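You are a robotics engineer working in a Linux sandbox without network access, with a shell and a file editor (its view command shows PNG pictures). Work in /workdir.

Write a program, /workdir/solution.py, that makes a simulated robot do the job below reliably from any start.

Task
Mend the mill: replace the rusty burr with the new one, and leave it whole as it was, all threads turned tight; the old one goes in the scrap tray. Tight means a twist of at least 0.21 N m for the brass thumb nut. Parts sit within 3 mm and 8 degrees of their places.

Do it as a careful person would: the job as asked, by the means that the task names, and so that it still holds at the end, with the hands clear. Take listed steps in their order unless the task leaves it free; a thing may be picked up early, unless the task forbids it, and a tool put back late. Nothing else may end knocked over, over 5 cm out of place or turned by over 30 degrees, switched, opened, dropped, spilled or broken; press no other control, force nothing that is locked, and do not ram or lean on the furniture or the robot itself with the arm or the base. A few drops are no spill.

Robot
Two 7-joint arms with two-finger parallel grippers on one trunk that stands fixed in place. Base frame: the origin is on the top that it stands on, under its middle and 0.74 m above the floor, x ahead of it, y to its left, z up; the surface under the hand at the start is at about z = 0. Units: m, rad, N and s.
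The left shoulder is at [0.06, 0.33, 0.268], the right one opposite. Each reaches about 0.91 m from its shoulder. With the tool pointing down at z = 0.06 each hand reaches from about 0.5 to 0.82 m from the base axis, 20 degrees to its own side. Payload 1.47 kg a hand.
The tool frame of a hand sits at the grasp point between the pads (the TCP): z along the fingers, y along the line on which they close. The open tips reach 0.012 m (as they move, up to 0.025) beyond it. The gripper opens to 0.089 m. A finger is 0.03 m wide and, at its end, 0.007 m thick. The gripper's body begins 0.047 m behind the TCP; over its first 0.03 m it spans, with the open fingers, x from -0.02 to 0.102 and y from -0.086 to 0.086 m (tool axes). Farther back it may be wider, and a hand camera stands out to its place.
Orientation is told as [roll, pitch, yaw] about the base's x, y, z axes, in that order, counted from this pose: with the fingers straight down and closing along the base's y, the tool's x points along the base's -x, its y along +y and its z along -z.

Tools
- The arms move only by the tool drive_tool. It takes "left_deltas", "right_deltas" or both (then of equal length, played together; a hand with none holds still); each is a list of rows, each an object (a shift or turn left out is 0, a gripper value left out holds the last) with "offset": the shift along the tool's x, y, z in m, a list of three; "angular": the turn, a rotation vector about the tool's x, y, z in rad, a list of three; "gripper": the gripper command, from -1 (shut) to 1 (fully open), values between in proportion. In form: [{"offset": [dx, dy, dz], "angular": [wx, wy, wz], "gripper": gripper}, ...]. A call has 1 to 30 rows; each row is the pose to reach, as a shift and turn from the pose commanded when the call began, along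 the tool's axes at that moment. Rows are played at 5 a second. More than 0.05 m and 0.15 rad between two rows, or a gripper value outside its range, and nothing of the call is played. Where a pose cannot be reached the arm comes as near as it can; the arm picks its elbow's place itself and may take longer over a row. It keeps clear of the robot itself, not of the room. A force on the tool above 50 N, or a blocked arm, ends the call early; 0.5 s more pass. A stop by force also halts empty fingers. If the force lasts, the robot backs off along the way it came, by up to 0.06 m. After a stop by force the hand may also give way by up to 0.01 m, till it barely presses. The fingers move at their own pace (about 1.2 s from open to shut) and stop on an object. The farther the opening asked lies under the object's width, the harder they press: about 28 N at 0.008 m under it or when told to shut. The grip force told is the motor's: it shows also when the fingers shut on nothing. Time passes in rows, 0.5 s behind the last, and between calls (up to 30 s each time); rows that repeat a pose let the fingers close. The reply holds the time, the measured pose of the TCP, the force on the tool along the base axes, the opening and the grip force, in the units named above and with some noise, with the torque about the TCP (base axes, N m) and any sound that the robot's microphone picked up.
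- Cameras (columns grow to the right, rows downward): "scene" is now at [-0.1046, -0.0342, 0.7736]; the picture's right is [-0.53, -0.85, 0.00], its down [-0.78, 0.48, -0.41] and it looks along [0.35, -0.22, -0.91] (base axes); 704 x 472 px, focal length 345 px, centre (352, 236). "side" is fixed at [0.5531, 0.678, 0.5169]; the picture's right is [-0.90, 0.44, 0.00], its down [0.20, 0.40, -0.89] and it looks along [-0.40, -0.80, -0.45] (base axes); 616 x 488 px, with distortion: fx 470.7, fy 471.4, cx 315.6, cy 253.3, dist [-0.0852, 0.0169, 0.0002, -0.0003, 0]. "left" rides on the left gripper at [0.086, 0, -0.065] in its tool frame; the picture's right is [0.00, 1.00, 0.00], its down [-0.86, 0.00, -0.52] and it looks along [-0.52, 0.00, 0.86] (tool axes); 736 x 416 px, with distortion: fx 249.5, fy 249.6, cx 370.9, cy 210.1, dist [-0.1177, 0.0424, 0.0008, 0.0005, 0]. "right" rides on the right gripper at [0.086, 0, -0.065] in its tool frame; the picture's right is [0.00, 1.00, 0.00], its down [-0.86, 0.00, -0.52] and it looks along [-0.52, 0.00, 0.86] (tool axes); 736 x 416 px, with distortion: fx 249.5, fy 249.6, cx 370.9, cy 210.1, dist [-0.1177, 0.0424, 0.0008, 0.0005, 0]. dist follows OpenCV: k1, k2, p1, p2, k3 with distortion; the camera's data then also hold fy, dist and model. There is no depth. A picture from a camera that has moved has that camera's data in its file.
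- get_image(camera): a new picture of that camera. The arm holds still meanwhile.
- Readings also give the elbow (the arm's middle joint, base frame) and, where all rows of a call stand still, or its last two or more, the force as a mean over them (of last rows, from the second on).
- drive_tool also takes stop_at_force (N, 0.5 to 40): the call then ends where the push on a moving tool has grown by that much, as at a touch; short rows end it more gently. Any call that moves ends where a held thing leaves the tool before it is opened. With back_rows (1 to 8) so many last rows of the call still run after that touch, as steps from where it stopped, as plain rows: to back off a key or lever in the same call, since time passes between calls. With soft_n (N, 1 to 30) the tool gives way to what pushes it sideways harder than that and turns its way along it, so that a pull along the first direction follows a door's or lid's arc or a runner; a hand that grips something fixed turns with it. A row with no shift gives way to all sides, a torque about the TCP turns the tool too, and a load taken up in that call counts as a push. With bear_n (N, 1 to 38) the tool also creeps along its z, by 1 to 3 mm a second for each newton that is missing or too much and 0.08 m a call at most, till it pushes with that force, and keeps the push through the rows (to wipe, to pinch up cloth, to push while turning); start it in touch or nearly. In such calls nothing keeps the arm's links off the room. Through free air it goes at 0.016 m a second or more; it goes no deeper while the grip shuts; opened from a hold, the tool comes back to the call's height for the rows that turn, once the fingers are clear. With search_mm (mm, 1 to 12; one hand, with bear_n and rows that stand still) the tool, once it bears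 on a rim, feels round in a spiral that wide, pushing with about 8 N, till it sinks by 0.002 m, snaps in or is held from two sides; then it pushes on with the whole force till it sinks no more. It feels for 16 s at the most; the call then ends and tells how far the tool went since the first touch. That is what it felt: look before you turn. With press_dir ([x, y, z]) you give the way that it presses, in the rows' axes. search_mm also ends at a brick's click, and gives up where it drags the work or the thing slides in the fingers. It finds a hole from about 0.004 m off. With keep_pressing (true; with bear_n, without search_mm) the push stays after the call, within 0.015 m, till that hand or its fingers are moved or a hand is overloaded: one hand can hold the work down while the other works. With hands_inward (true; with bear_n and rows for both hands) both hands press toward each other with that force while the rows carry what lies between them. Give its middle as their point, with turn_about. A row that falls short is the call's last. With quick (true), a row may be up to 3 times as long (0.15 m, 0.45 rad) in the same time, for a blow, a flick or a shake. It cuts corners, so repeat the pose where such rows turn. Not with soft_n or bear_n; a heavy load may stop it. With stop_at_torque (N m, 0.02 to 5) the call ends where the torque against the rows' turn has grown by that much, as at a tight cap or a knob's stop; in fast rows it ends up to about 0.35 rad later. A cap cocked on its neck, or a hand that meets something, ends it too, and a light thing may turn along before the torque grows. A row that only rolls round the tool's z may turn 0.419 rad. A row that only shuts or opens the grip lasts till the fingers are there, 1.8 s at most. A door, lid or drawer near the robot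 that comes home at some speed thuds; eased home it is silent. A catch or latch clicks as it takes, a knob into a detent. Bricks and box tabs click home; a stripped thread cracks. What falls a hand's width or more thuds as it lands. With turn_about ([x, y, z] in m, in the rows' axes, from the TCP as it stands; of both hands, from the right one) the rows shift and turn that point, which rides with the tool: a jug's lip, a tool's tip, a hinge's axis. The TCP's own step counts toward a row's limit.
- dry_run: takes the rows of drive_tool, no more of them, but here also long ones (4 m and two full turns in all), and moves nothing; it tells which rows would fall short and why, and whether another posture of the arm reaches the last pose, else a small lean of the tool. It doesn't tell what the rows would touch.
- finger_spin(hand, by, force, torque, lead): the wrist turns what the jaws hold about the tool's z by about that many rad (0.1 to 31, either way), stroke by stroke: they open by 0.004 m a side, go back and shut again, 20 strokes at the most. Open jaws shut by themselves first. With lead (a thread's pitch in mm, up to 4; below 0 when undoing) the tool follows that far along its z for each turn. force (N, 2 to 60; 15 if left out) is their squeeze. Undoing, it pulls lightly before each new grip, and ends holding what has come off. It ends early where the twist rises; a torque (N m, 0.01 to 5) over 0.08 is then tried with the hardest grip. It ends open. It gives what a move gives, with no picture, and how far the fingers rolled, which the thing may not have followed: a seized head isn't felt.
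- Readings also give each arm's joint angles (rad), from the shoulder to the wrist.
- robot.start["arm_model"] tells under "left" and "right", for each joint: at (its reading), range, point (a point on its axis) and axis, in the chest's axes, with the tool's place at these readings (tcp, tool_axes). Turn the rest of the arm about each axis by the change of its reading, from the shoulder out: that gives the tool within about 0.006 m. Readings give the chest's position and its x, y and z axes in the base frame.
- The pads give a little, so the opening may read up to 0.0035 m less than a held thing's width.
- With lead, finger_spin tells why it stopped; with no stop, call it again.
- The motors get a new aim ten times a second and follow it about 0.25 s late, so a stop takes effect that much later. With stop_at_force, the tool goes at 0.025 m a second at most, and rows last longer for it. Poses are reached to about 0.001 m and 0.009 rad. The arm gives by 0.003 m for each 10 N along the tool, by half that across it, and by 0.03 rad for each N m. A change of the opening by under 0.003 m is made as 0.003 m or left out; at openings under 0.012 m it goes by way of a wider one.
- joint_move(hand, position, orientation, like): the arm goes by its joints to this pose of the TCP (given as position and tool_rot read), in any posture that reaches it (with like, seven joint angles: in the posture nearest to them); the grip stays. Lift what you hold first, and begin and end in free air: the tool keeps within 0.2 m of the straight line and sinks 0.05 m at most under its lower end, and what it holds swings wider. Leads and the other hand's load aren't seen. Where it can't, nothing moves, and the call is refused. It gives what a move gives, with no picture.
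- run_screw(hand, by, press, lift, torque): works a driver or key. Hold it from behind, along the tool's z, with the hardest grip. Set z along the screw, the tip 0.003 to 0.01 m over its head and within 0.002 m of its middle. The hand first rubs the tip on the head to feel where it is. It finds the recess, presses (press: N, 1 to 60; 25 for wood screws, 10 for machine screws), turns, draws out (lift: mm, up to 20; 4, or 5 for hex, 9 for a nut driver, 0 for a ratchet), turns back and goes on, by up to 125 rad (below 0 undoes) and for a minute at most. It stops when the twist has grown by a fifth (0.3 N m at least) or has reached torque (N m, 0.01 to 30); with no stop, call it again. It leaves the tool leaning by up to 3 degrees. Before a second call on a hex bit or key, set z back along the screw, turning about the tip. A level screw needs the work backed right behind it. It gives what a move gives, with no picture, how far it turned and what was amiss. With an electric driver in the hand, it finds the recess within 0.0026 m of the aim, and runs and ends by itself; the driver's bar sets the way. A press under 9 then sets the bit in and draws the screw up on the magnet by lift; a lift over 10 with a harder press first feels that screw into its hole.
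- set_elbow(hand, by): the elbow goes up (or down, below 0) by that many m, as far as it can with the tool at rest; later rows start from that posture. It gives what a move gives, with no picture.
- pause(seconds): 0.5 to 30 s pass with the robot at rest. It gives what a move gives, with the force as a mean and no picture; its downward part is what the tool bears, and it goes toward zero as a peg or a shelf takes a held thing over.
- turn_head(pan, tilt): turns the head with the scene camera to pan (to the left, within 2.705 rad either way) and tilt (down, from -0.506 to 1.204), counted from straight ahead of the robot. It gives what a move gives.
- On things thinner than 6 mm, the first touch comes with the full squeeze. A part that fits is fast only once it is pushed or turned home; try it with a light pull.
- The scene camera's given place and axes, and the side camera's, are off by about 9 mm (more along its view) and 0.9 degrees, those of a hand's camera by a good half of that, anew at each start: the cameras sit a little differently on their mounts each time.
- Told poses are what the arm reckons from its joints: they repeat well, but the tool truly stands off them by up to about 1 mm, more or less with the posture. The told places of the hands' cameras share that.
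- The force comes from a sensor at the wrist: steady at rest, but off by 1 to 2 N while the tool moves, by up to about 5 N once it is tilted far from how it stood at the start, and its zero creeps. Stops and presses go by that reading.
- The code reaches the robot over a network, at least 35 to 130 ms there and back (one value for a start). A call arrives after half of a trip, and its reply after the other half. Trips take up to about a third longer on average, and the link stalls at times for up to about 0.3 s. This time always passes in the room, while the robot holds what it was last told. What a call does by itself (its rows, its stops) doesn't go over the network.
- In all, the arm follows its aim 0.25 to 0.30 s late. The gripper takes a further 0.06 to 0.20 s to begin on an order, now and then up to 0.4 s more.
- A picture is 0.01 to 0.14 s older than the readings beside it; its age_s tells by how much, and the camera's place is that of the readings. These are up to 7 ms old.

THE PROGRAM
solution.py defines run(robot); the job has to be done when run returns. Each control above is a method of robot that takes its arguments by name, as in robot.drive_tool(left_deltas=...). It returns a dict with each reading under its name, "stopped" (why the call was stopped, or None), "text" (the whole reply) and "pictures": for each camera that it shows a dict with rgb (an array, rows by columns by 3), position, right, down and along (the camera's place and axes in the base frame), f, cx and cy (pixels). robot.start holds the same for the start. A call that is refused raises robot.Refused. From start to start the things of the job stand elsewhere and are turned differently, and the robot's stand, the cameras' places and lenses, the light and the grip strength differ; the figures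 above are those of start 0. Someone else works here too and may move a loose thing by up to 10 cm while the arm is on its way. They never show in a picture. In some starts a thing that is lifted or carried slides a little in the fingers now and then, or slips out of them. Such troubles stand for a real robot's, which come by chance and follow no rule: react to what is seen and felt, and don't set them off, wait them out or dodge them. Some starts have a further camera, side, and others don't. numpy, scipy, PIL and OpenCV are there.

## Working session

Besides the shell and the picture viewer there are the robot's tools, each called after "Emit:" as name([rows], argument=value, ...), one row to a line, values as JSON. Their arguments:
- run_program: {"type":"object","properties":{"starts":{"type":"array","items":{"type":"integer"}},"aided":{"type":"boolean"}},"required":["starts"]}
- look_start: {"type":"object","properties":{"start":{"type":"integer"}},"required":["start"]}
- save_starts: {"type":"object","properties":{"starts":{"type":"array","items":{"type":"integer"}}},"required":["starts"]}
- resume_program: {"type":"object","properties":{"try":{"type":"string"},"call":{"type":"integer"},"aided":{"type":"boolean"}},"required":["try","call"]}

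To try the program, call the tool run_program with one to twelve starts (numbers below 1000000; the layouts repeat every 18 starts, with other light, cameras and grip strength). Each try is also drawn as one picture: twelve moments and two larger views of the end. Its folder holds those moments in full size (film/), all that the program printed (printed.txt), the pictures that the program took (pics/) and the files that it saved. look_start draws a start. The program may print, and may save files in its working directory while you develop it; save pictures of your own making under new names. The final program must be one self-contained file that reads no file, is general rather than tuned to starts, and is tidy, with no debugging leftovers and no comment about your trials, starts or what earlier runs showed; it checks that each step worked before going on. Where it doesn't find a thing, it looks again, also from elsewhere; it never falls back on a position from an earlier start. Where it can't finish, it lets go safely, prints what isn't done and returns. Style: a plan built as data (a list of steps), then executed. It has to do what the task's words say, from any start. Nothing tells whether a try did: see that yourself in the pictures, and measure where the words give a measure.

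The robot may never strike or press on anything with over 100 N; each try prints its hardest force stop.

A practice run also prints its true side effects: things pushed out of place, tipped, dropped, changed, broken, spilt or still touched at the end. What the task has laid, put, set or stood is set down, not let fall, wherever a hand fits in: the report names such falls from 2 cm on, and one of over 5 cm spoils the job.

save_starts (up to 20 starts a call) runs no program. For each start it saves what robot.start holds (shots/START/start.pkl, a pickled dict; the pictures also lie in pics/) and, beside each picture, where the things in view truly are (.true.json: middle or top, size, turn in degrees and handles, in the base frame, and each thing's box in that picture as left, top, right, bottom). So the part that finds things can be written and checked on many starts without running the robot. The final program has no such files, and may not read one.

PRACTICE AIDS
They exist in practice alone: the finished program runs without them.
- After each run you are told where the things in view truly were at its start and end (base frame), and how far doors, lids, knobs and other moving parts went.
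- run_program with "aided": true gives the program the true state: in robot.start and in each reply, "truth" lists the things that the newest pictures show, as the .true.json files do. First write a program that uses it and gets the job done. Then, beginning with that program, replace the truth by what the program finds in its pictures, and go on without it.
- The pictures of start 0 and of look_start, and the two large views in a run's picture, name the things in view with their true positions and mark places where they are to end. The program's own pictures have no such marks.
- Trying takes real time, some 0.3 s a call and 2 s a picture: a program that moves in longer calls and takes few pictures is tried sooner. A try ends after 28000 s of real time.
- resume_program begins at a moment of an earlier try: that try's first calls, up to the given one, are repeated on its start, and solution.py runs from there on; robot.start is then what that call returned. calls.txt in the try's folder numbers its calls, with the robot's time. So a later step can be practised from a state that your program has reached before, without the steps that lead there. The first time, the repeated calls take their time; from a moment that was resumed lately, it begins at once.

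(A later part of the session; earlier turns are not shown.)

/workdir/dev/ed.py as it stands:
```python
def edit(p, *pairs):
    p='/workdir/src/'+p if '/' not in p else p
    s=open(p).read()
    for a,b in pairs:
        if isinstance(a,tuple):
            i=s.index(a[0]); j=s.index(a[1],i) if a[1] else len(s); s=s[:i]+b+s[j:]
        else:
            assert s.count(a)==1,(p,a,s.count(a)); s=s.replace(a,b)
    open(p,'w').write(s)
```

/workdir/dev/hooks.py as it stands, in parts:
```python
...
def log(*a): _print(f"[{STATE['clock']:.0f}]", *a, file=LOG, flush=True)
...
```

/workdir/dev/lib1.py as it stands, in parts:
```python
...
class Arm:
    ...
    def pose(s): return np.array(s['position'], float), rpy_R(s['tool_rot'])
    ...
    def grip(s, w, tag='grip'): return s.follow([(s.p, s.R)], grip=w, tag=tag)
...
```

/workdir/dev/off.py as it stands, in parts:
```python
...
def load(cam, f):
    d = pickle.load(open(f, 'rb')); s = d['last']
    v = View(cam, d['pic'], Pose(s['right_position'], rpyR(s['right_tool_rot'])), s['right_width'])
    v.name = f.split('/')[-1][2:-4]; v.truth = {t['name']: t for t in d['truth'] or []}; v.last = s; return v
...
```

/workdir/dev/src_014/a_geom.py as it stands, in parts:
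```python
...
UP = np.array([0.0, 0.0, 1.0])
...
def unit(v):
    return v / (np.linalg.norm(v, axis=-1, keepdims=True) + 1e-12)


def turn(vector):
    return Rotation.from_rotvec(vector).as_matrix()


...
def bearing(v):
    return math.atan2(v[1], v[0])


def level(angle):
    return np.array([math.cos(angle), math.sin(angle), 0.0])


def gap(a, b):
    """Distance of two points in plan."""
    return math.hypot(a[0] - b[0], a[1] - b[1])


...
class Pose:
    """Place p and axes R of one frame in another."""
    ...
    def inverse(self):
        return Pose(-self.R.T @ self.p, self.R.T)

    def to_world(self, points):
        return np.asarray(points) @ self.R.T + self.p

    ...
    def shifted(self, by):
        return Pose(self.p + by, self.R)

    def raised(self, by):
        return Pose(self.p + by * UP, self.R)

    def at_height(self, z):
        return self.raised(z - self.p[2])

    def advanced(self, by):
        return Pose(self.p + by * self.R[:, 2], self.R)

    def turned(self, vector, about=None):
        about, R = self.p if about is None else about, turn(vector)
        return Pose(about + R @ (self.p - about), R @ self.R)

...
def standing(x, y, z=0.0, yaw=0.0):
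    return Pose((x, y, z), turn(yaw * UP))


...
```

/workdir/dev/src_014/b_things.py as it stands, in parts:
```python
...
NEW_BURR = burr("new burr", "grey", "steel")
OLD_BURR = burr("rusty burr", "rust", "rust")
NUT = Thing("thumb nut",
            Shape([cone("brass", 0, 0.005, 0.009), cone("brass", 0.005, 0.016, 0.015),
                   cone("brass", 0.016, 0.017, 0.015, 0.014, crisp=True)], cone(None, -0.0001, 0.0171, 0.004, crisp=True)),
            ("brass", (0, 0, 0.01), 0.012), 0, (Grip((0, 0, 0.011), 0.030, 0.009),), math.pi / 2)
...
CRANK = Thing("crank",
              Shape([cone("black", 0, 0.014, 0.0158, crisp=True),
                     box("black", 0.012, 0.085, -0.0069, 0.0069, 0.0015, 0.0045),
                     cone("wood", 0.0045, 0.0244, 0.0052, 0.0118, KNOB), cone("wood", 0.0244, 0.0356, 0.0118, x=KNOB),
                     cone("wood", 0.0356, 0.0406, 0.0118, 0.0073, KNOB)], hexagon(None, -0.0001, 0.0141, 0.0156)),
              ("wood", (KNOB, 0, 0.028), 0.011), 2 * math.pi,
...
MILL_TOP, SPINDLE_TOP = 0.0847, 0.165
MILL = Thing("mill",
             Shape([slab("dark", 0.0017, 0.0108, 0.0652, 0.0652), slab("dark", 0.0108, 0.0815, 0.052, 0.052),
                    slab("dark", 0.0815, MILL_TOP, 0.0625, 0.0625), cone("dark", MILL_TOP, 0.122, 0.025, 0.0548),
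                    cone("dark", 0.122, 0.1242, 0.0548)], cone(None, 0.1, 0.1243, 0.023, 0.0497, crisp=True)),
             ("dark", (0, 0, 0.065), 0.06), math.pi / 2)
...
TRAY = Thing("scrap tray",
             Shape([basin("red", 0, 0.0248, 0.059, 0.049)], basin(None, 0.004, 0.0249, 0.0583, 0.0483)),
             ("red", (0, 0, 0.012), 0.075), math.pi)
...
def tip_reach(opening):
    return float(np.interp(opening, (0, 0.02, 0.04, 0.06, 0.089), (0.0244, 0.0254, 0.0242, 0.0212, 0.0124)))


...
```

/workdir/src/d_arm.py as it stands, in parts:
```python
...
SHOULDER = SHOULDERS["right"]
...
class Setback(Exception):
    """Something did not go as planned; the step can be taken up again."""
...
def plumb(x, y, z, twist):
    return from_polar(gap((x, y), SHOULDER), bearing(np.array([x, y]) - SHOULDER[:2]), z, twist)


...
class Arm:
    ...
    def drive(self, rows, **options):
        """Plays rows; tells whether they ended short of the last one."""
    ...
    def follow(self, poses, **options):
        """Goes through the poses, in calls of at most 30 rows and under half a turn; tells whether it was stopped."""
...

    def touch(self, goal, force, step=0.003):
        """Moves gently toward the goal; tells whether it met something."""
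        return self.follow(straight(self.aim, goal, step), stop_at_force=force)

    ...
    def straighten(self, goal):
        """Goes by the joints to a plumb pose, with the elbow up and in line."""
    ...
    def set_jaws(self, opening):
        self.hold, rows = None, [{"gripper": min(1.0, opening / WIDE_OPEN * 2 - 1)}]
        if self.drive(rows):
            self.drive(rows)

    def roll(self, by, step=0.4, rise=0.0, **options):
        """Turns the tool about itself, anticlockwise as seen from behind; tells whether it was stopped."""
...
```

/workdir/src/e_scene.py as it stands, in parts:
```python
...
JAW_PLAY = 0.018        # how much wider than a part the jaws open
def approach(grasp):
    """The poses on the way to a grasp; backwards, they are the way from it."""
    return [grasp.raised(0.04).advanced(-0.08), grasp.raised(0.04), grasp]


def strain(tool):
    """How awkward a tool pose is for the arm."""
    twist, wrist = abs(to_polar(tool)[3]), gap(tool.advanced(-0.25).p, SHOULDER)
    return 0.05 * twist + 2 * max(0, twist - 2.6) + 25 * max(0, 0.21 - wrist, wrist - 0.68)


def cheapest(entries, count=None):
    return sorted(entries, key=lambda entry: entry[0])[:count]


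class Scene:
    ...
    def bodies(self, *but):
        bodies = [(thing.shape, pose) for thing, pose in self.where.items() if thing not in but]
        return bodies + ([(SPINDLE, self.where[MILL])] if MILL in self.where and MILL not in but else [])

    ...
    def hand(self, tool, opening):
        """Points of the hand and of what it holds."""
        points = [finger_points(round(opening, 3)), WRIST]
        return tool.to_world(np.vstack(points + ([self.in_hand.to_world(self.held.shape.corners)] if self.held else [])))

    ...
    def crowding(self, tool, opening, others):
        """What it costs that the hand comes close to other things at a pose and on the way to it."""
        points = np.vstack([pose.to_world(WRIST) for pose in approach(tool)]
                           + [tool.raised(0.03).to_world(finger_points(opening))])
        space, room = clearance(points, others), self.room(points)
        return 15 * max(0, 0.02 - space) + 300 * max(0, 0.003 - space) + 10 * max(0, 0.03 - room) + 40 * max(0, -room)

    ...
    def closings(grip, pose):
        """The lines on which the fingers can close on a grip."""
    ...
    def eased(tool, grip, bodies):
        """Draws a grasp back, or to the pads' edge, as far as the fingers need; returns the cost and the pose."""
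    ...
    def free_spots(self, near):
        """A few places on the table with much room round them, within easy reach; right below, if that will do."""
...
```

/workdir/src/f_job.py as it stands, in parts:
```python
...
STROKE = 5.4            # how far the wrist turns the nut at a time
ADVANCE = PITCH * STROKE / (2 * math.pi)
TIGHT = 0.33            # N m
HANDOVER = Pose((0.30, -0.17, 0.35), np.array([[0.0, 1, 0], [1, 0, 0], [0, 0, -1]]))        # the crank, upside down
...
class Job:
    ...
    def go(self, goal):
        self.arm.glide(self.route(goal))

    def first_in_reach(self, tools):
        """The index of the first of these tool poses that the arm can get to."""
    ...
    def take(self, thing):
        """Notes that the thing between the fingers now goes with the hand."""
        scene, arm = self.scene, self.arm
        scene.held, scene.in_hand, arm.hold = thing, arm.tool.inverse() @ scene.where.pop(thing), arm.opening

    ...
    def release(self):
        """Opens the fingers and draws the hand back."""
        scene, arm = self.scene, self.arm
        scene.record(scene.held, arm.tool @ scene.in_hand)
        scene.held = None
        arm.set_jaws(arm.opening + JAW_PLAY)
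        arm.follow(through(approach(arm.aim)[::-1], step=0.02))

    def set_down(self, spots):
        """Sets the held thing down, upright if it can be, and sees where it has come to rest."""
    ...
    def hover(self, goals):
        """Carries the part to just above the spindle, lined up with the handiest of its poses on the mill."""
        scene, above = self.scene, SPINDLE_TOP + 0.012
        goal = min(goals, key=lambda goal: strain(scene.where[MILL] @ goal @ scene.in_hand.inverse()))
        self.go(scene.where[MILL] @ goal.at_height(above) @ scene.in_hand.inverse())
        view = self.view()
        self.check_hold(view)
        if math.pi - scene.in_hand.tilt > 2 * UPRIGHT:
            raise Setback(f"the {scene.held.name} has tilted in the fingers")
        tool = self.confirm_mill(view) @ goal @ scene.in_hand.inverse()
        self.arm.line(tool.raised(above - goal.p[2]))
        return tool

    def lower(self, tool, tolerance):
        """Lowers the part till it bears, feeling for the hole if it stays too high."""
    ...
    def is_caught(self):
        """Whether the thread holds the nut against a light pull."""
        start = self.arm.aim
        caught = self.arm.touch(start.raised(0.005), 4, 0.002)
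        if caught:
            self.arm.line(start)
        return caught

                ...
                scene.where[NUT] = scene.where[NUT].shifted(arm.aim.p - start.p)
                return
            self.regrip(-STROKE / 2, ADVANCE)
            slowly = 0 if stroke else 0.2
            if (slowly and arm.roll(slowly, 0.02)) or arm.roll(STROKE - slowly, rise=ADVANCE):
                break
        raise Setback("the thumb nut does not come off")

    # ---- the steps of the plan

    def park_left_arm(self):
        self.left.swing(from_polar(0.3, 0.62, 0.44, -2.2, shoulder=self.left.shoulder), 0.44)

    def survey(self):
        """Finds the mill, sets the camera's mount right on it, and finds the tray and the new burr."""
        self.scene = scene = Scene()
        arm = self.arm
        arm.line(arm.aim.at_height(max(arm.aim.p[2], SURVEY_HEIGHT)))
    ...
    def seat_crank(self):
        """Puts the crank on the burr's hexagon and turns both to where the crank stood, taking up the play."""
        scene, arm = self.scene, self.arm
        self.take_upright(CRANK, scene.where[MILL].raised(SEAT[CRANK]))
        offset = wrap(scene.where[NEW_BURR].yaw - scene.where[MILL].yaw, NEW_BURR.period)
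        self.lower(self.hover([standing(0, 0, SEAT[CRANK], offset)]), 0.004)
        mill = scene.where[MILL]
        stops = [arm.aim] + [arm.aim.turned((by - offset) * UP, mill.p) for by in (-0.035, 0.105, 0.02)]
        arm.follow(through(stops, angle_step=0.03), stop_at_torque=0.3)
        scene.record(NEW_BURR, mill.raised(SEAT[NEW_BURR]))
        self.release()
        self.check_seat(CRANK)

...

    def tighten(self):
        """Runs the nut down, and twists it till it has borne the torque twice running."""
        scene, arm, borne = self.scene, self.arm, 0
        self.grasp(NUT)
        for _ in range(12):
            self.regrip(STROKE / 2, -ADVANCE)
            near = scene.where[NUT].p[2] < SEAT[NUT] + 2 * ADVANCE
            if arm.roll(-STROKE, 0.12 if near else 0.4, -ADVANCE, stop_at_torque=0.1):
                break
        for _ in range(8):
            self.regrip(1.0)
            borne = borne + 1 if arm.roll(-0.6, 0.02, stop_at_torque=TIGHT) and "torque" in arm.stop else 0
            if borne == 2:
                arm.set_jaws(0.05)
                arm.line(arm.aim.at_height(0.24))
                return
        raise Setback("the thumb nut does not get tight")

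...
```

```bash
cd /workdir && cp -r src dev/src_015 && python3 - <<'EOF'
import sys; sys.path.insert(0,'dev')
from ed import edit
edit('d_arm.py', ('''    def touch(self, goal, force, step=0.003):''','''    def settle(self, goal):
        """Goes to a pose close by, and makes up for what the arm then lacks."""
        self.line(goal)
        if gap(self.tool.p, goal.p) > 0.0008:
            self.line(self.aim.shifted(goal.p - self.tool.p))

    def touch(self, goal, force, step=0.003):'''))
edit('f_job.py',
 ('TIGHT = 0.33            # N m', 'TIGHT = 0.31            # N m'),
 ('self.arm.line(tool.raised(above - goal.p[2]))','self.arm.settle(tool.raised(above - goal.p[2]))'),
 (('''        mill = scene.where[MILL]
        wound =''','''    def tighten'''), '''        for _ in range(3):
            if self.offer_nut():
                self.release()
                return
        raise Setback("the thread does not take the thumb nut")

'''),
 ('''    # ---- the steps of the plan
''','''    def offer_nut(self):
        """Presses the nut lightly on the spindle and turns it by a stroke; tells whether the thread has taken it."""
        scene, arm = self.scene, self.arm
        wound = scene.where[MILL].inverse() @ plumb(*scene.where[MILL].p, STROKE / 2) @ scene.in_hand
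        tool = self.hover([standing(0, 0, SPINDLE_TOP, wound.yaw)])
        self.lower(tool, 0.002)
        arm.drive([{}] * 5, bear_n=3)
        for angles in np.linspace(0, -STROKE, 41)[1:].reshape(2, -1):
            arm.follow([tool.at_height(arm.aim.p[2]).turned(by * UP, scene.where[MILL].p) for by in angles], bear_n=3)
        return self.is_caught()

    # ---- the steps of the plan
'''),
 ('till it has borne the torque twice running.','till it has twice borne the torque.'),
 ('borne = borne + 1 if arm.roll(-0.6, 0.02, stop_at_torque=TIGHT) and "torque" in arm.stop else 0','borne += arm.roll(-0.5, 0.02, stop_at_torque=TIGHT) and "torque" in arm.stop'),
)
EOF
cat > dev/inject.py <<'EOF'


# ================= injected accidents (development only) =================
import os, json
START = int(os.getcwd().split('start')[-1]); CASES = json.load(open('/workdir/dev/cases.json')); CASE = CASES.get(str(START))
BYN = dict(nut=NUT, crank=CRANK, old=OLD_BURR, new=NEW_BURR); COUNT = {}
def lean_to(job, thing, spot, angle, axis_local, height):
    """tool poses holding the thing turned by angle about a level axis, lowest corner at height over spot"""
    scene, arm = job.scene, job.arm; out = []
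    for tw in np.arange(-7, 8) * 0.37:
        part = plumb(*spot, tw) @ scene.in_hand
        part = standing(*part.p, part.yaw)
        part = part.turned(angle * (part.R @ axis_local))
        part = part.shifted((spot - part.to_world(thing.shape.middle)) * (1, 1, 0))
        part = part.raised(spot[2] + height - part.to_world(thing.shape.corners)[:, 2].min())
        tool = part @ scene.in_hand.inverse()
        tool = tool.raised(max(0, 0.006 - scene.hand(tool, 0.06)[:, 2].min()))
        out.append((strain(tool) + scene.crowding(tool, 0.06, scene.bodies()) + 0.4 * max(0, tool.R[:, 2] @ level(bearing(spot - SHOULDER))), tool))
    return [t for _, t in cheapest(out)]
def drop(job):
    arm = job.arm; arm.set_jaws(0.07); job.robot.pause(seconds=1.0); arm.touch(arm.aim.raised(0.05), 15, 0.01)
def regrasp(job, thing, lean, across_x=False):
    """takes a standing thing with the tool leaning"""
    scene, arm = job.scene, job.arm; pose = scene.where[thing]; grip = thing.grips[1 if across_x else 0]; opts = []
    for line in scene.closings(grip, pose):
        for sg in (1, -1):
            z = turn(sg * lean * line) @ -UP
            tool = Pose(pose.to_world(grip.middle), np.column_stack([np.cross(line, z), line, z])).advanced(grip.bite - tip_reach(grip.width))
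            more, tool = scene.eased(tool, grip, scene.bodies())
            if thing is CRANK and not across_x and z @ pose.R[:, 0] < 0: continue
            opts.append((more + strain(tool) + scene.crowding(tool, 0.05, scene.bodies(thing)), tool))
    tools = [t for _, t in cheapest(opts)]; tool = tools[job.first_in_reach(tools)]
    arm.set_jaws(grip.width + JAW_PLAY); job.go(approach(tool)[0]); arm.touch(approach(tool)[1], 6, 0.005); arm.touch(tool, 6, 0.005); arm.set_jaws(0); job.take(thing); arm.touch(arm.aim.raised(0.03), 12, 0.005)
def accident(job, thing, kind, args):
    scene, arm = job.scene, job.arm; log('** accident', thing.name, kind, args); home = arm.aim
    if kind == 'turned':     # angle, with a leaning regrasp first
        angle, pre = args[:2]; side = len(args) > 2
        if pre or side:
            job.set_down(scene.free_spots(arm.tool.p)); regrasp(job, thing, pre, side)
        axis = scene.in_hand.R.T @ np.array([0, 1.0, 0]); axis = unit(axis * (1, 1, 0))
        opts = []
        for sg in (1, -1):
            ts = lean_to(job, thing, scene.free_spots(arm.tool.p)[0], sg * angle, axis, 0.004); opts += [(t.R[2, 2] + 0.02 * k, t) for k, t in enumerate(ts)]
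        tools = [t for _, t in cheapest(opts)]; tool = tools[job.first_in_reach(tools)]
        job.go(tool.raised(0.03)); arm.touch(tool, 5, 0.005); drop(job); job.straighten(); job.go(plumb(*tool.p[:2], 0.15, 0))
    elif kind == 'at':       # frame, x, y, height of the foot, lean
        frame, x, y, z, lean = args
        spot = (scene.where[dict(mill=MILL, tray=TRAY)[frame]].to_world((x, y, 0)) if frame != 'base' else np.array([x, y, 0]))
        tools = lean_to(job, thing, spot, lean, np.array([0, 1.0, 0]), z); tool = tools[job.first_in_reach(tools)]
        job.go(tool.raised(0.02)); arm.touch(tool, 5, 0.005); drop(job)
        if frame == 'base': job.straighten(); job.go(plumb(*home.p[:2], max(0.25, home.p[2]), 0))
    elif kind == 'here':     # height, lean
        z, lean = args; spot = scene.free_spots(arm.tool.p)[0]
        tools = lean_to(job, thing, spot, lean, np.array([0, 1.0, 0]), z); tool = tools[job.first_in_reach(tools)]
        job.go(tool); drop(job)
    raise Setback('(injected) the part slipped in the fingers')
_pick = Job.pick
def pick(self, thing, goal=None):
    _pick(self, thing, goal)
    COUNT[thing] = COUNT.get(thing, 0) + 1
    for case in CASE or []:
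        if BYN[case[0]] is thing and case[1] == COUNT[thing]: accident(self, thing, case[2], case[3:])
Job.pick = pick
EOF
cat > dev/cases.json <<'EOF'
{"200": [["crank", 1, "turned", 2.2, 0.8]],
 "201": [["crank", 1, "turned", 1.5, 0.4, "side"]],
 "202": [["nut", 1, "turned", 2.4, 0.9]],
 "203": [["nut", 2, "at", "mill", 0.0, 0.032, 0.135, 0.0]],
 "204": [["nut", 1, "at", "mill", -0.03, 0.01, 0.135, 0.3]],
 "205": [["new", 1, "turned", 1.3, 0.3]],
 "206": [["new", 1, "at", "mill", 0.03, 0.0, 0.14, 0.0]],
 "207": [["nut", 2, "at", "tray", 0.04, 0.0, 0.05, 0.0]],
 "208": [["crank", 1, "at", "mill", 0.02, 0.01, 0.19, 0.0]],
 "209": [["nut", 1, "at", "base", 0.70, -0.55, 0.01, 0.0]],
 "210": [["old", 1, "here", 0.12, 0.4], ["crank", 2, "here", 0.12, 0.5]],
 "211": [["crank", 2, "turned", 2.2, 0.8]]}
EOF
dev/mk.sh dev/hooks.py dev/inject.py
```

```text
1667 solution.py
```

Emit:
run_program(starts=[200,201,202,203,204,205,206,207,208,209,210,211], aided=true)

```text
start 200: the program ran to its end; ended at 816 s after 437 calls; force stops 0; side effects: none; picture: runs/018_start200/film.png
truly, at the start (base frame, m): coffee mill middle [0.383, -0.267, 0.083], turned -77.0 degrees; new burr middle [0.249, -0.294, 0.029], turned 53.0 degrees; mill crank middle [0.392, -0.305, 0.161], turned -77.0 degrees; brass thumb nut middle [0.383, -0.267, 0.162], turned -77.0 degrees; rusty burr middle [0.383, -0.267, 0.123], turned -77.0 degrees; scrap top [0.34, -0.49, 0.004], turned -90.0 degrees; scrap tray middle [0.34, -0.49, 0.013], turned -90.0 degrees; leaflet middle [0.587, 0.058, 0.133], turned -103.0 degrees
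truly, at the end (base frame, m): coffee mill middle [0.383, -0.268, 0.083], turned -77.0 degrees; new burr middle [0.383, -0.267, 0.123], turned -16.0 degrees; mill crank middle [0.393, -0.305, 0.161], turned -75.0 degrees; brass thumb nut middle [0.383, -0.268, 0.162], turned 19.0 degrees; rusty burr middle [0.341, -0.489, 0.033], turned -97.0 degrees; scrap top [0.34, -0.49, 0.004], turned -90.0 degrees; scrap tray middle [0.34, -0.49, 0.013], turned -90.0 degrees
[179] setback: the part slipped in the fingers
[252] setback: the part slipped in the fingers
[343] setback: the new burr is not where it was
[490] setback: the part slipped in the fingers
[587] setback: the part slipped in the fingers
[816] The mill is mended.
t=816 pics=83 cpu=83 mem=304

start 201: the program ran to its end; ended at 601 s after 298 calls; force stops 0; side effects: none; picture: runs/018_start201/film.png
truly, at the start (base frame, m): coffee mill middle [0.188, 0.016, 0.083], turned -92.0 degrees; new burr middle [0.308, -0.008, 0.029], turned 117.0 degrees; mill crank middle [0.187, -0.023, 0.161], turned -92.0 degrees; brass thumb nut middle [0.188, 0.016, 0.162], turned -92.0 degrees; rusty burr middle [0.188, 0.016, 0.123], turned -92.0 degrees; scrap top [0.336, -0.176, 0.004], turned -146.0 degrees; scrap tray middle [0.336, -0.176, 0.013], turned -146.0 degrees
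truly, at the end (base frame, m): coffee mill middle [0.188, 0.016, 0.083], turned -92.0 degrees; new burr middle [0.188, 0.016, 0.123], turned -151.0 degrees; mill crank middle [0.186, -0.022, 0.161], turned -93.0 degrees; brass thumb nut middle [0.188, 0.016, 0.162], turned -154.0 degrees; rusty burr middle [0.338, -0.174, 0.033], turned -128.0 degrees; scrap top [0.336, -0.176, 0.004], turned -146.0 degrees; leaflet middle [0.546, 0.463, 0.133], turned -88.0 degrees; scrap tray middle [0.336, -0.176, 0.013], turned -146.0 degrees
[260] setback: (injected) the part slipped in the fingers
[601] The mill is mended.
t=601 pics=44 cpu=48 mem=305

start 202: the program ran to its end; ended at 510 s after 268 calls; force stops 0; side effects: none; picture: runs/018_start202/film.png
truly, at the start (base frame, m): coffee mill middle [0.135, -0.149, 0.083], turned -41.0 degrees; new burr middle [0.364, -0.373, 0.029], turned 16.0 degrees; mill crank middle [0.165, -0.175, 0.161], turned -41.0 degrees; brass thumb nut middle [0.135, -0.149, 0.162], turned -41.0 degrees; rusty burr middle [0.135, -0.149, 0.123], turned -41.0 degrees; scrap top [0.309, -0.474, 0.004], turned 175.0 degrees; scrap tray middle [0.309, -0.474, 0.013], turned 175.0 degrees; leaflet middle [0.531, 0.166, 0.133], turned -99.0 degrees
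truly, at the end (base frame, m): coffee mill middle [0.135, -0.149, 0.083], turned -41.0 degrees; new burr middle [0.135, -0.149, 0.123], turned 80.0 degrees; mill crank middle [0.164, -0.175, 0.161], turned -42.0 degrees; brass thumb nut middle [0.135, -0.149, 0.162], turned -136.0 degrees; rusty burr middle [0.311, -0.474, 0.033], turned -143.0 degrees; scrap top [0.309, -0.474, 0.004], turned 175.0 degrees
[218] setback: (injected) the part slipped in the fingers
[510] The mill is mended.
t=510 pics=37 cpu=36 mem=306

start 203: the program ran to its end; ended at 660 s after 350 calls; force stops 0; side effects: none; picture: runs/018_start203/film.png
truly, at the start (base frame, m): coffee mill middle [0.313, -0.21, 0.083], turned -142.0 degrees; new burr middle [0.257, -0.413, 0.029], turned 84.0 degrees; mill crank middle [0.283, -0.234, 0.161], turned -142.0 degrees; brass thumb nut middle [0.313, -0.21, 0.162], turned -142.0 degrees; rusty burr middle [0.313, -0.21, 0.123], turned -142.0 degrees; scrap top [0.29, -0.54, 0.004], turned -90.0 degrees; scrap tray middle [0.29, -0.54, 0.013], turned -90.0 degrees; leaflet middle [0.583, -0.025, 0.133], turned -83.0 degrees
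truly, at the end (base frame, m): coffee mill middle [0.313, -0.21, 0.083], turned -142.0 degrees; new burr middle [0.313, -0.209, 0.123], turned 159.0 degrees; mill crank middle [0.282, -0.232, 0.161], turned -143.0 degrees; brass thumb nut middle [0.313, -0.21, 0.162], turned 165.0 degrees; rusty burr middle [0.292, -0.54, 0.033], turned 160.0 degrees; scrap top [0.29, -0.54, 0.004], turned -90.0 degrees; leaflet middle [0.583, -0.025, 0.133], turned -83.0 degrees
[241] setback: the new burr is not where it was
[348] setback: (injected) the part slipped in the fingers
[660] The mill is mended.
t=660 pics=59 cpu=72 mem=300

start 204: the program ran to its end; ended at 537 s after 276 calls; force stops 0; side effects: none; picture: runs/018_start204/film.png
truly, at the start (base frame, m): coffee mill middle [0.32, -0.196, 0.083], turned -103.0 degrees; new burr middle [0.4, -0.402, 0.029], turned -144.0 degrees; mill crank middle [0.311, -0.234, 0.161], turned -103.0 degrees; brass thumb nut middle [0.32, -0.196, 0.162], turned -103.0 degrees; rusty burr middle [0.32, -0.196, 0.123], turned -103.0 degrees; scrap top [0.263, -0.446, 0.004], turned 125.0 degrees; scrap tray middle [0.263, -0.446, 0.013], turned 125.0 degrees; leaflet middle [0.598, 0.012, 0.133], turned -85.0 degrees
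truly, at the end (base frame, m): coffee mill middle [0.32, -0.196, 0.083], turned -103.0 degrees; new burr middle [0.32, -0.196, 0.123], turned -102.0 degrees; mill crank middle [0.311, -0.234, 0.161], turned -103.0 degrees; brass thumb nut middle [0.32, -0.196, 0.162], turned -87.0 degrees; rusty burr middle [0.264, -0.448, 0.033], turned -165.0 degrees; scrap top [0.263, -0.446, 0.004], turned 125.0 degrees
[183] setback: (injected) the part slipped in the fingers
[261] setback: the part slipped in the fingers
[537] The mill is mended.
t=537 pics=41 cpu=50 mem=299

start 205: the program ran to its end; ended at 583 s after 311 calls; force stops 0; side effects: none; picture: runs/018_start205/film.png
truly, at the start (base frame, m): coffee mill middle [0.309, -0.104, 0.083], turned -75.0 degrees; new burr middle [0.368, -0.341, 0.029], turned 75.0 degrees; mill crank middle [0.318, -0.141, 0.161], turned -75.0 degrees; brass thumb nut middle [0.309, -0.104, 0.162], turned -75.0 degrees; rusty burr middle [0.309, -0.104, 0.123], turned -75.0 degrees; scrap top [0.34, -0.49, 0.004], turned -90.0 degrees; scrap tray middle [0.34, -0.49, 0.013], turned -90.0 degrees; leaflet middle [0.588, 0.157, 0.133], turned -104.0 degrees
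truly, at the end (base frame, m): coffee mill middle [0.308, -0.105, 0.083], turned -74.0 degrees; new burr middle [0.308, -0.104, 0.123], turned 166.0 degrees; mill crank middle [0.32, -0.141, 0.161], turned -73.0 degrees; brass thumb nut middle [0.308, -0.105, 0.162], turned -132.0 degrees; rusty burr middle [0.342, -0.489, 0.033], turned -142.0 degrees; scrap top [0.34, -0.49, 0.004], turned -90.0 degrees
[298] setback: (injected) the part slipped in the fingers
[583] The mill is mended.
t=583 pics=48 cpu=42 mem=305

start 206: the program ran to its end; ended at 649 s after 335 calls; force stops 0; side effects: none; picture: runs/018_start206/film.png
truly, at the start (base frame, m): coffee mill middle [0.118, -0.13, 0.083], turned -100.0 degrees; new burr middle [0.25, -0.256, 0.029], turned 115.0 degrees; mill crank middle [0.111, -0.168, 0.161], turned -100.0 degrees; brass thumb nut middle [0.118, -0.13, 0.162], turned -100.0 degrees; rusty burr middle [0.118, -0.13, 0.123], turned -100.0 degrees; scrap top [0.24, -0.39, 0.004], turned -90.0 degrees; scrap tray middle [0.24, -0.39, 0.013], turned -90.0 degrees
truly, at the end (base frame, m): coffee mill middle [0.118, -0.13, 0.083], turned -100.0 degrees; new burr middle [0.118, -0.129, 0.123], turned 81.0 degrees; mill crank middle [0.111, -0.167, 0.161], turned -101.0 degrees; brass thumb nut middle [0.118, -0.13, 0.162], turned -160.0 degrees; rusty burr middle [0.241, -0.389, 0.033], turned -175.0 degrees; scrap top [0.24, -0.39, 0.004], turned -90.0 degrees
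[267] setback: (injected) the part slipped in the fingers
[649] The mill is mended.
t=649 pics=58 cpu=100 mem=303

start 207: the program ran to its end; ended at 782 s after 435 calls; force stops 0; side effects: none; picture: runs/018_start207/film.png
truly, at the start (base frame, m): coffee mill middle [0.219, -0.236, 0.083], turned -61.0 degrees; new burr middle [0.184, -0.436, 0.029], turned 61.0 degrees; mill crank middle [0.238, -0.27, 0.161], turned -61.0 degrees; brass thumb nut middle [0.219, -0.236, 0.162], turned -61.0 degrees; rusty burr middle [0.219, -0.236, 0.123], turned -61.0 degrees; scrap top [0.33, -0.442, 0.004], turned 84.0 degrees; leaflet middle [0.487, 0.097, 0.133], turned -78.0 degrees; scrap tray middle [0.33, -0.442, 0.013], turned 84.0 degrees
truly, at the end (base frame, m): coffee mill middle [0.219, -0.236, 0.083], turned -60.0 degrees; new burr middle [0.219, -0.237, 0.123], turned 120.0 degrees; mill crank middle [0.237, -0.271, 0.161], turned -62.0 degrees; brass thumb nut middle [0.219, -0.236, 0.162], turned -38.0 degrees; rusty burr middle [0.33, -0.452, 0.033], turned -104.0 degrees; scrap top [0.33, -0.442, 0.004], turned 84.0 degrees; scrap tray middle [0.33, -0.442, 0.013], turned 84.0 degrees
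[353] setback: (injected) the part slipped in the fingers
[386] setback: the fingers met something on the way to the thumb nut
[417] setback: the fingers met something on the way to the thumb nut
[451] setback: the fingers met something on the way to the thumb nut
[477] setback: the fingers met something on the way to the thumb nut
[503] setback: the fingers met something on the way to the thumb nut
[534] setback: the fingers met something on the way to the thumb nut
[561] setback: the fingers met something on the way to the thumb nut
[591] setback: the fingers met something on the way to the thumb nut
[782] The mill is mended.
t=782 pics=83 cpu=84 mem=297

start 208: the program ran to its end; ended at 945 s after 356 calls; force stops 0; side effects: none; picture: runs/018_start208/film.png
truly, at the start (base frame, m): coffee mill middle [0.22, -0.151, 0.083], turned -85.0 degrees; new burr middle [0.297, -0.397, 0.029], turned -163.0 degrees; mill crank middle [0.224, -0.19, 0.161], turned -85.0 degrees; brass thumb nut middle [0.22, -0.151, 0.162], turned -85.0 degrees; rusty burr middle [0.22, -0.151, 0.123], turned -85.0 degrees; scrap top [0.396, -0.268, 0.004], turned 124.0 degrees; leaflet middle [0.618, 0.123, 0.133], turned -110.0 degrees; scrap tray middle [0.396, -0.268, 0.013], turned 124.0 degrees
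truly, at the end (base frame, m): coffee mill middle [0.22, -0.152, 0.083], turned -85.0 degrees; new burr middle [0.297, -0.397, 0.029], turned -163.0 degrees; mill crank middle [0.267, -0.146, 0.089], turned -176.0 degrees; brass thumb nut middle [0.27, 0.12, 0.009], turned 86.0 degrees; rusty burr middle [0.22, -0.151, 0.123], turned -84.0 degrees; scrap top [0.396, -0.268, 0.004], turned 124.0 degrees; scrap tray middle [0.396, -0.268, 0.013], turned 124.0 degrees
[211] setback: (injected) the part slipped in the fingers
[289] setback: the fingers met something on the way to the crank
[368] setback: the fingers met something on the way to the crank
[450] setback: the fingers met something on the way to the crank
[532] setback: the fingers met something on the way to the crank
[613] setback: the fingers met something on the way to the crank
[692] setback: the fingers met something on the way to the crank
[773] setback: the fingers met something on the way to the crank
[854] setback: the fingers met something on the way to the crank
[935] setback: the fingers met something on the way to the crank
[945] Not done: lift the crank off and lay it aside; put the rusty burr in the scrap tray; put t
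t=945 pics=84 cpu=507 mem=306

start 209: the program ran to its end; ended at 600 s after 303 calls; force stops 0; side effects: none; picture: runs/018_start209/film.png
truly, at the start (base frame, m): coffee mill middle [0.217, 0.079, 0.083], turned -68.0 degrees; new burr middle [0.141, -0.188, 0.029], turned -163.0 degrees; mill crank middle [0.232, 0.043, 0.161], turned -68.0 degrees; brass thumb nut middle [0.217, 0.079, 0.162], turned -68.0 degrees; rusty burr middle [0.217, 0.079, 0.123], turned -68.0 degrees; scrap top [0.352, -0.096, 0.004], turned 99.0 degrees; scrap tray middle [0.352, -0.096, 0.013], turned 99.0 degrees; leaflet middle [0.565, 0.382, 0.133], turned -104.0 degrees
truly, at the end (base frame, m): coffee mill middle [0.219, 0.077, 0.083], turned -72.0 degrees; new burr middle [0.219, 0.077, 0.123], turned -131.0 degrees; mill crank middle [0.23, 0.04, 0.161], turned -73.0 degrees; brass thumb nut middle [0.219, 0.077, 0.162], turned 171.0 degrees; rusty burr middle [0.352, -0.097, 0.033], turned -97.0 degrees; scrap top [0.352, -0.096, 0.004], turned 99.0 degrees; scrap tray middle [0.352, -0.096, 0.013], turned 99.0 degrees
[192] setback: (injected) the part slipped in the fingers
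[600] The mill is mended.
t=600 pics=46 cpu=38 mem=307

start 210: the program ran to its end; ended at 875 s after 473 calls; force stops 0; side effects: none; picture: runs/018_start210/film.png
truly, at the start (base frame, m): coffee mill middle [0.251, 0.067, 0.083], turned -48.0 degrees; new burr middle [0.387, 0.093, 0.029], turned -99.0 degrees; mill crank middle [0.277, 0.038, 0.161], turned -48.0 degrees; brass thumb nut middle [0.251, 0.067, 0.162], turned -48.0 degrees; rusty burr middle [0.251, 0.067, 0.123], turned -48.0 degrees; scrap top [0.34, -0.14, 0.004], turned -90.0 degrees; scrap tray middle [0.34, -0.14, 0.013], turned -90.0 degrees
truly, at the end (base frame, m): coffee mill middle [0.251, 0.067, 0.083], turned -48.0 degrees; new burr middle [0.251, 0.067, 0.123], turned -45.0 degrees; mill crank middle [0.277, 0.039, 0.161], turned -47.0 degrees; brass thumb nut middle [0.251, 0.067, 0.162], turned -108.0 degrees; rusty burr middle [0.342, -0.14, 0.033], turned -89.0 degrees; scrap top [0.34, -0.14, 0.004], turned -90.0 degrees; leaflet middle [0.493, 0.463, 0.133], turned -97.0 degrees; scrap tray middle [0.34, -0.14, 0.013], turned -90.0 degrees
[233] setback: (injected) the part slipped in the fingers
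[307] setback: the rusty burr is not where it was
[415] setback: the rusty burr is not where it was
[654] setback: (injected) the part slipped in the fingers
[875] The mill is mended.
t=875 pics=97 cpu=168 mem=302

start 211: the program ran to its end; ended at 694 s after 344 calls; force stops 0; side effects: none; picture: runs/018_start211/film.png
truly, at the start (base frame, m): coffee mill middle [0.214, -0.029, 0.083], turned -98.0 degrees; new burr middle [0.171, -0.249, 0.029], turned -81.0 degrees; mill crank middle [0.208, -0.067, 0.161], turned -98.0 degrees; brass thumb nut middle [0.214, -0.029, 0.162], turned -98.0 degrees; rusty burr middle [0.214, -0.029, 0.123], turned -98.0 degrees; scrap top [0.24, -0.49, 0.004], turned -90.0 degrees; leaflet middle [0.479, 0.213, 0.133], turned -90.0 degrees; scrap tray middle [0.24, -0.49, 0.013], turned -90.0 degrees
truly, at the end (base frame, m): coffee mill middle [0.214, -0.029, 0.083], turned -98.0 degrees; new burr middle [0.214, -0.029, 0.123], turned -37.0 degrees; mill crank middle [0.21, -0.067, 0.161], turned -96.0 degrees; brass thumb nut middle [0.214, -0.029, 0.162], turned -158.0 degrees; rusty burr middle [0.242, -0.489, 0.033], turned 161.0 degrees; scrap top [0.24, -0.49, 0.004], turned -90.0 degrees
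[203] setback: the part slipped in the fingers
[389] setback: (injected) the part slipped in the fingers
[694] The mill is mended.
t=694 pics=51 cpu=56 mem=307
```

```bash
cd /workdir && for s in 200 211 202 203 204 206; do echo "## $s"; grep -E '!!|\*\*|recognise|turn_over' runs/018_start$s/log.txt | cut -c1-150; done
```

```text
## 200
[38]     recognise scrap tray (340,-490,0) y90 t0 err(-0.3,0.4,-0.5,0.1,0.0) credit 0.72 0.7s
[38]     recognise new burr (249,-293,0) y-7 t0 err(0.2,0.5,-0.3,0.1,0.1) credit 0.75 2.9s
[179] !! setback: the part slipped in the fingers
[192]     recognise thumb nut (420,70,18) y126 t176 credit 0.74 1.5s
[207]     recognise thumb nut (421,71,18) y-4 t179 credit 0.71 1.7s
[229] ** accident crank turned [2.2, 0.8]
[252] !! setback: the part slipped in the fingers
[277]     recognise crank (217,-20,17) y-89 t81 credit 0.73 6.1s
[293]     recognise crank (217,-20,20) y-89 t79 credit 0.55 6.5s
[343] !! setback: the new burr is not where it was
[354]     recognise new burr (220,-252,0) y-6 t0 credit 0.77 2.4s
[490] !! setback: the part slipped in the fingers
[503]     recognise thumb nut (421,61,17) y-3 t179 credit 0.70 1.6s
[516]     recognise thumb nut (421,61,17) y-6 t179 credit 0.69 1.9s
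[561]     recognise thumb nut (392,43,0) y-1 t2 err(0.0,0.4,-0.3,0.0,2.4) credit 0.76 1.7s
[587] !! setback: the part slipped in the fingers
[600]     recognise thumb nut (421,-19,17) y67 t90 err(0.8,-0.2,1.5,0.0,0.0) credit 0.71 1.4s
[612]     recognise thumb nut (421,-19,17) y69 t91 err(0.7,-0.3,1.4,0.0,0.6) credit 0.71 1.7s
[816] !! The mill is mended.
## 211
[39]     recognise scrap tray (240,-490,0) y90 t0 credit 0.74 0.6s
[39]     recognise new burr (172,-249,1) y41 t0 err(0.8,0.4,0.3,1.6,0.3) credit 0.62 2.6s
[203] !! setback: the part slipped in the fingers
[214]     recognise crank (445,-317,0) y-104 t0 err(0.1,0.2,0.5,0.1,0.2) credit 0.76 5.8s
[339] ** accident crank turned [2.2, 0.8]
[389] !! setback: (injected) the part slipped in the fingers
[403]     recognise crank (475,-494,18) y106 t162 err(0.8,-0.4,0.9,-0.2,-1.1) credit 0.57 5.3s
[418]     recognise crank (475,-494,18) y106 t162 err(0.7,-0.5,0.5,-0.1,-0.5) credit 0.58 7.0s
[442]   #236 pic 42 turn_over
[694] !! The mill is mended.
## 202
[37]     recognise scrap tray (309,-475,0) y175 t0 err(0.1,-0.8,-0.5,-0.2,0.0) credit 0.73 0.6s
[37]     recognise new burr (364,-373,1) y14 t0 err(-0.2,-0.3,0.2,-1.9,0.1) credit 0.72 2.6s
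[166] ** accident thumb nut turned [2.4, 0.9]
[218] !! setback: (injected) the part slipped in the fingers
[232]     recognise thumb nut (283,-173,1) y-2 t5 err(1.1,-0.3,0.2,0.0,5.3) credit 0.78 1.6s
[510] !! The mill is mended.
## 203
[35]     recognise scrap tray (290,-540,0) y90 t0 err(0.4,-0.1,-0.5,-0.0,0.0) credit 0.75 0.6s
[35]     recognise new burr (257,-413,0) y-34 t0 err(0.3,0.5,-0.3,2.3,0.3) credit 0.70 2.9s
[241] !! setback: the new burr is not where it was
[249]     recognise new burr (316,-432,0) y20 t0 err(0.3,-0.1,-0.1,-3.2,0.2) credit 0.69 2.3s
[337] ** accident thumb nut at ['mill', 0.0, 0.032, 0.135, 0.0]
[348] !! setback: (injected) the part slipped in the fingers
[361]     recognise thumb nut (340,-235,123) y78 t98 err(1.4,-0.4,2.2,0.0,58.2) credit 0.41 5.2s
[361]     recognise thumb nut (376,-221,194) y-19 t69 err(37.8,6.7,76.7,0.0,28.9) credit 0.09 7.9s
[361]     recognise thumb nut (340,-235,124) y78 t98 err(1.5,-0.4,2.4,0.0,57.9) credit 0.41 6.1s
[391]     recognise thumb nut (334,-236,114) y5 t40 err(-0.5,-0.2,0.2,0.0,-0.2) credit 0.54 5.5s
[660] !! The mill is mended.
## 204
[37]     recognise scrap tray (263,-447,0) y125 t0 err(0.2,-0.9,-0.5,0.1,0.0) credit 0.75 0.6s
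[37]     recognise new burr (400,-402,1) y34 t0 err(0.2,-0.4,0.0,-1.7,0.3) credit 0.68 2.8s
[170] ** accident thumb nut at ['mill', -0.03, 0.01, 0.135, 0.3]
[183] !! setback: (injected) the part slipped in the fingers
[196]     recognise thumb nut (336,-174,114) y-1 t8 err(1.1,0.0,-0.4,0.0,-0.2) credit 0.59 5.9s
[261] !! setback: the part slipped in the fingers
[274]     recognise thumb nut (312,-637,1) y-2 t6 err(1.3,-0.6,0.6,0.0,6.2) credit 0.78 1.7s
[537] !! The mill is mended.
## 206
[37]     recognise scrap tray (240,-390,0) y90 t0 err(0.3,-0.0,-0.5,-0.0,0.0) credit 0.74 0.6s
[37]     recognise new burr (250,-256,1) y-4 t0 err(-0.3,-0.3,0.1,0.9,0.4) credit 0.65 2.9s
[257] ** accident new burr at ['mill', 0.03, 0.0, 0.14, 0.0]
[267] !! setback: (injected) the part slipped in the fingers
[277]     recognise new burr (77,-174,152) y-39 t162 err(-38.2,-32.6,-19.7,4.8,139.6) credit 0.29 8.1s
[277]     recognise new burr (71,-242,154) y22 t130 err(-53.9,-71.7,-9.0,5.6,107.7) credit 0.13 6.6s
[277]     recognise new burr (91,-182,146) y26 t148 err(-18.8,-45.6,-22.8,9.8,126.2) credit 0.23 6.7s
[307]     recognise new burr (55,-174,160) y83 t142 err(-44.0,-30.2,-7.1,7.1,119.9) credit 0.25 6.5s
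[319]     recognise new burr (99,-176,146) y-20 t131 err(-19.8,-47.6,-17.9,24.4,109.0) credit 0.21 6.8s
[332]     recognise new burr (101,-169,124) y-5 t38 err(-6.9,-3.8,1.8,-20.9,16.3) credit 0.42 6.8s
[332]     recognise new burr (118,-160,119) y14 t21 err(0.0,0.1,0.2,-2.0,-0.8) credit 0.53 7.3s
[354]     recognise new burr (102,-177,136) y-7 t54 err(-6.0,-5.6,8.1,-23.1,31.9) credit 0.32 7.5s
[401]     recognise new burr (395,-544,0) y17 t0 err(0.5,-0.1,-0.2,0.5,0.1) credit 0.64 2.3s
[649] !! The mill is mended.
```

```bash
cd /workdir && for s in 207 208 210; do echo "## $s"; grep -E '!!|\*\*|recognise|turn_over' runs/018_start$s/log.txt | cut -c1-150 | head -24; done; cat dev/show.py
```

```text
## 207
[38]     recognise scrap tray (331,-443,0) y84 t0 err(0.7,-0.8,-0.5,-0.4,0.0) credit 0.73 0.6s
[38]     recognise new burr (184,-437,0) y-3 t1 err(-0.5,-0.0,-0.1,-4.0,1.5) credit 0.58 2.7s
[343] ** accident thumb nut at ['tray', 0.04, 0.0, 0.05, 0.0]
[353] !! setback: (injected) the part slipped in the fingers
[367]     recognise thumb nut (333,-401,4) y-2 t2 err(0.1,-0.3,-1.0,0.0,1.7) credit 0.70 1.7s
[386] !! setback: the fingers met something on the way to the thumb nut
[398]     recognise thumb nut (333,-401,3) y-1 t1 err(0.1,-0.1,-1.2,0.0,0.9) credit 0.70 1.6s
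[417] !! setback: the fingers met something on the way to the thumb nut
[429]     recognise thumb nut (333,-401,4) y-0 t1 err(0.4,-0.3,-1.0,0.0,1.1) credit 0.71 1.7s
[451] !! setback: the fingers met something on the way to the thumb nut
[463]     recognise thumb nut (333,-401,4) y1 t1 err(0.2,-0.1,-1.0,0.0,1.3) credit 0.71 1.6s
[477] !! setback: the fingers met something on the way to the thumb nut
[489]     recognise thumb nut (333,-401,4) y-2 t0 err(0.4,-0.2,-0.9,0.0,0.4) credit 0.72 1.8s
[503] !! setback: the fingers met something on the way to the thumb nut
[515]     recognise thumb nut (333,-401,3) y-1 t1 err(0.1,-0.3,-1.4,0.0,1.3) credit 0.69 1.7s
[534] !! setback: the fingers met something on the way to the thumb nut
[546]     recognise thumb nut (333,-401,3) y-3 t0 err(0.4,-0.2,-1.2,0.0,0.4) credit 0.72 1.7s
[561] !! setback: the fingers met something on the way to the thumb nut
[573]     recognise thumb nut (333,-402,4) y5 t1 err(0.1,-0.6,-0.9,0.0,0.9) credit 0.70 1.8s
[591] !! setback: the fingers met something on the way to the thumb nut
[602]     recognise thumb nut (334,-402,4) y9 t2 err(0.5,0.3,-0.9,0.0,1.7) credit 0.71 1.7s
[782] !! The mill is mended.
## 208
[38]     recognise scrap tray (397,-268,-0) y124 t0 err(0.9,-0.1,-0.5,-0.3,0.0) credit 0.72 0.6s
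[38]     recognise new burr (298,-397,0) y17 t0 err(0.7,-0.2,-0.0,0.0,0.2) credit 0.68 2.8s
[201] ** accident crank at ['mill', 0.02, 0.01, 0.19, 0.0]
[211] !! setback: (injected) the part slipped in the fingers
[225]     recognise crank (297,-144,57) y-167 t104 err(0.5,-0.6,-0.4,-0.9,-0.5) credit 0.57 19.6s
[254]     recognise crank (297,-144,56) y-167 t103 err(0.4,-0.5,-0.5,-1.0,-0.6) credit 0.58 20.4s
[289] !! setback: the fingers met something on the way to the crank
[302]     recognise crank (185,-181,97) y20 t23 err(-50.9,-16.3,31.6,-167.4,-80.7) credit 0.20 15.7s
[302]     recognise crank (297,-146,57) y-173 t104 err(0.7,-0.2,-0.1,0.4,-0.3) credit 0.61 15.9s
[339]     recognise crank (297,-146,56) y-174 t104 err(0.5,-0.3,-0.7,-0.5,-0.2) credit 0.57 17.3s
[368] !! setback: the fingers met something on the way to the crank
[382]     recognise crank (189,-117,175) y-18 t159 err(-49.8,13.3,57.0,156.1,55.2) credit 0.19 16.1s
[382]     recognise crank (297,-147,57) y-174 t104 err(0.7,-0.5,-0.4,-0.2,0.0) credit 0.62 15.5s
[419]     recognise crank (297,-147,57) y-175 t104 err(0.5,-0.6,-0.6,-1.0,-0.1) credit 0.60 19.2s
[450] !! setback: the fingers met something on the way to the crank
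[464]     recognise crank (183,-140,179) y0 t159 err(-54.5,2.1,58.9,175.3,55.2) credit 0.23 17.3s
[464]     recognise crank (297,-147,57) y-175 t104 err(0.9,0.4,-0.3,0.2,-0.0) credit 0.62 15.9s
[501]     recognise crank (298,-143,57) y-165 t104 err(0.8,2.4,-0.4,10.3,-0.0) credit 0.43 19.1s
[532] !! setback: the fingers met something on the way to the crank
[545]     recognise crank (186,-189,89) y23 t29 err(-52.8,-19.9,24.0,-161.6,-74.6) credit 0.23 16.1s
[545]     recognise crank (299,-139,57) y-153 t104 err(1.6,4.7,-0.3,22.0,-0.0) credit 0.44 16.4s
[582]     recognise crank (297,-147,56) y-176 t104 err(0.4,0.5,-0.8,-1.1,-0.0) credit 0.56 19.4s
[613] !! setback: the fingers met something on the way to the crank
[627]     recognise crank (174,-136,158) y-0 t162 err(-55.2,3.6,49.0,175.6,57.8) credit 0.21 16.9s
## 210
[36]     recognise scrap tray (340,-139,0) y90 t0 err(-0.3,0.7,-0.5,0.1,0.0) credit 0.75 0.6s
[36]     recognise new burr (386,94,0) y20 t0 err(-1.1,0.5,-0.3,-0.6,0.4) credit 0.63 3.2s
[224] ** accident rusty burr here [0.12, 0.4]
[233] !! setback: (injected) the part slipped in the fingers
[240]     recognise rusty burr (159,83,57) y87 t162 err(52.1,-37.5,15.6,-22.6,61.2) credit 0.28 0.7s
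[240]     recognise rusty burr (187,45,77) y12 t69 err(93.5,-51.1,73.2,22.5,-31.6) credit 0.17 2.1s
[240]     recognise rusty burr (155,8,159) y48 t110 err(57.3,-128.0,135.3,-2.4,9.0) credit 0.29 2.3s
[255]     recognise rusty burr (169,15,161) y101 t109 err(82.4,-104.3,137.5,-9.2,7.7) credit 0.05 9.6s
[273]     recognise rusty burr (206,50,9) y-21 t34 err(78.9,-57.1,18.6,-11.4,-67.5) credit 0.02 2.6s
[284]     recognise rusty burr (139,107,17) y85 t101 err(-1.3,0.4,-1.8,-24.9,-0.4) credit 0.27 1.6s
[284]     recognise rusty burr (310,-83,23) y-15 t92 err(190.8,-224.6,8.3,-4.6,-9.0) credit 0.22 1.8s
[284]     recognise rusty burr (346,-165,31) y83 t113 err(253.5,-296.0,6.4,-27.2,11.7) credit 0.20 1.8s
[301]     recognise rusty burr (140,107,19) y87 t99 err(-0.2,0.4,0.3,-23.3,-1.6) credit 0.33 2.4s
[307] !! setback: the rusty burr is not where it was
[317]     recognise rusty burr (174,66,102) y-101 t107 err(81.1,-29.6,80.1,29.1,5.8) credit 0.15 6.0s
[317]     recognise rusty burr (247,132,111) y-115 t123 err(115.8,2.2,81.5,15.2,22.4) credit 0.09 6.0s
[317]     recognise rusty burr (174,66,102) y-68 t107 err(81.1,-29.6,80.0,2.1,5.8) credit 0.16 6.9s
[347]     recognise rusty burr (185,93,105) y25 t105 err(80.0,-47.6,83.9,-25.4,4.3) credit 0.10 7.8s
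[363]     recognise rusty burr (182,80,126) y-93 t121 err(87.6,-17.4,97.1,-22.6,19.7) credit 0.10 8.2s
[379]     recognise rusty burr (310,-82,26) y-18 t94 err(190.9,-223.6,9.7,-7.7,-7.2) credit 0.26 2.2s
[379]     recognise rusty burr (133,109,10) y-12 t28 err(33.2,-4.9,21.3,-2.1,-73.4) credit 0.19 2.3s
[379]     recognise rusty burr (371,-167,27) y-164 t109 err(238.7,-300.7,3.6,25.5,8.3) credit 0.16 1.6s
[396]     recognise rusty burr (314,-89,27) y-44 t110 err(190.1,-228.2,3.7,26.3,8.6) credit 0.16 2.4s
[409]     recognise rusty burr (140,107,20) y85 t100 err(-0.3,0.5,1.0,-24.8,-1.1) credit 0.39 2.5s
import pickle,glob,cv2,sys,numpy as np
run=sys.argv[1]; ims=[]
for n in map(int,sys.argv[2:]):
    f=glob.glob(f'/workdir/runs/{run}/x_{n:03d}_*.pkl')[0]; d=pickle.load(open(f,'rb')); im=d['pic']['rgb'][:,:,::-1].copy(); cv2.putText(im,str(n),(5,20),0,0.7,(0,255,255),2); ims.append(im)
    print(n,[(t['name'][-5:],t.get('centre'),t.get('yaw'),t.get('tilt')) for t in d['truth'] or [] if t['name'] in('brass thumb nut','mill crank','rusty burr','new burr')])
if len(ims)%2: ims.append(ims[0]*0)
cv2.imwrite('/workdir/v/m.png',np.vstack([np.hstack(ims[i:i+2]) for i in range(0,len(ims),2)]))
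```

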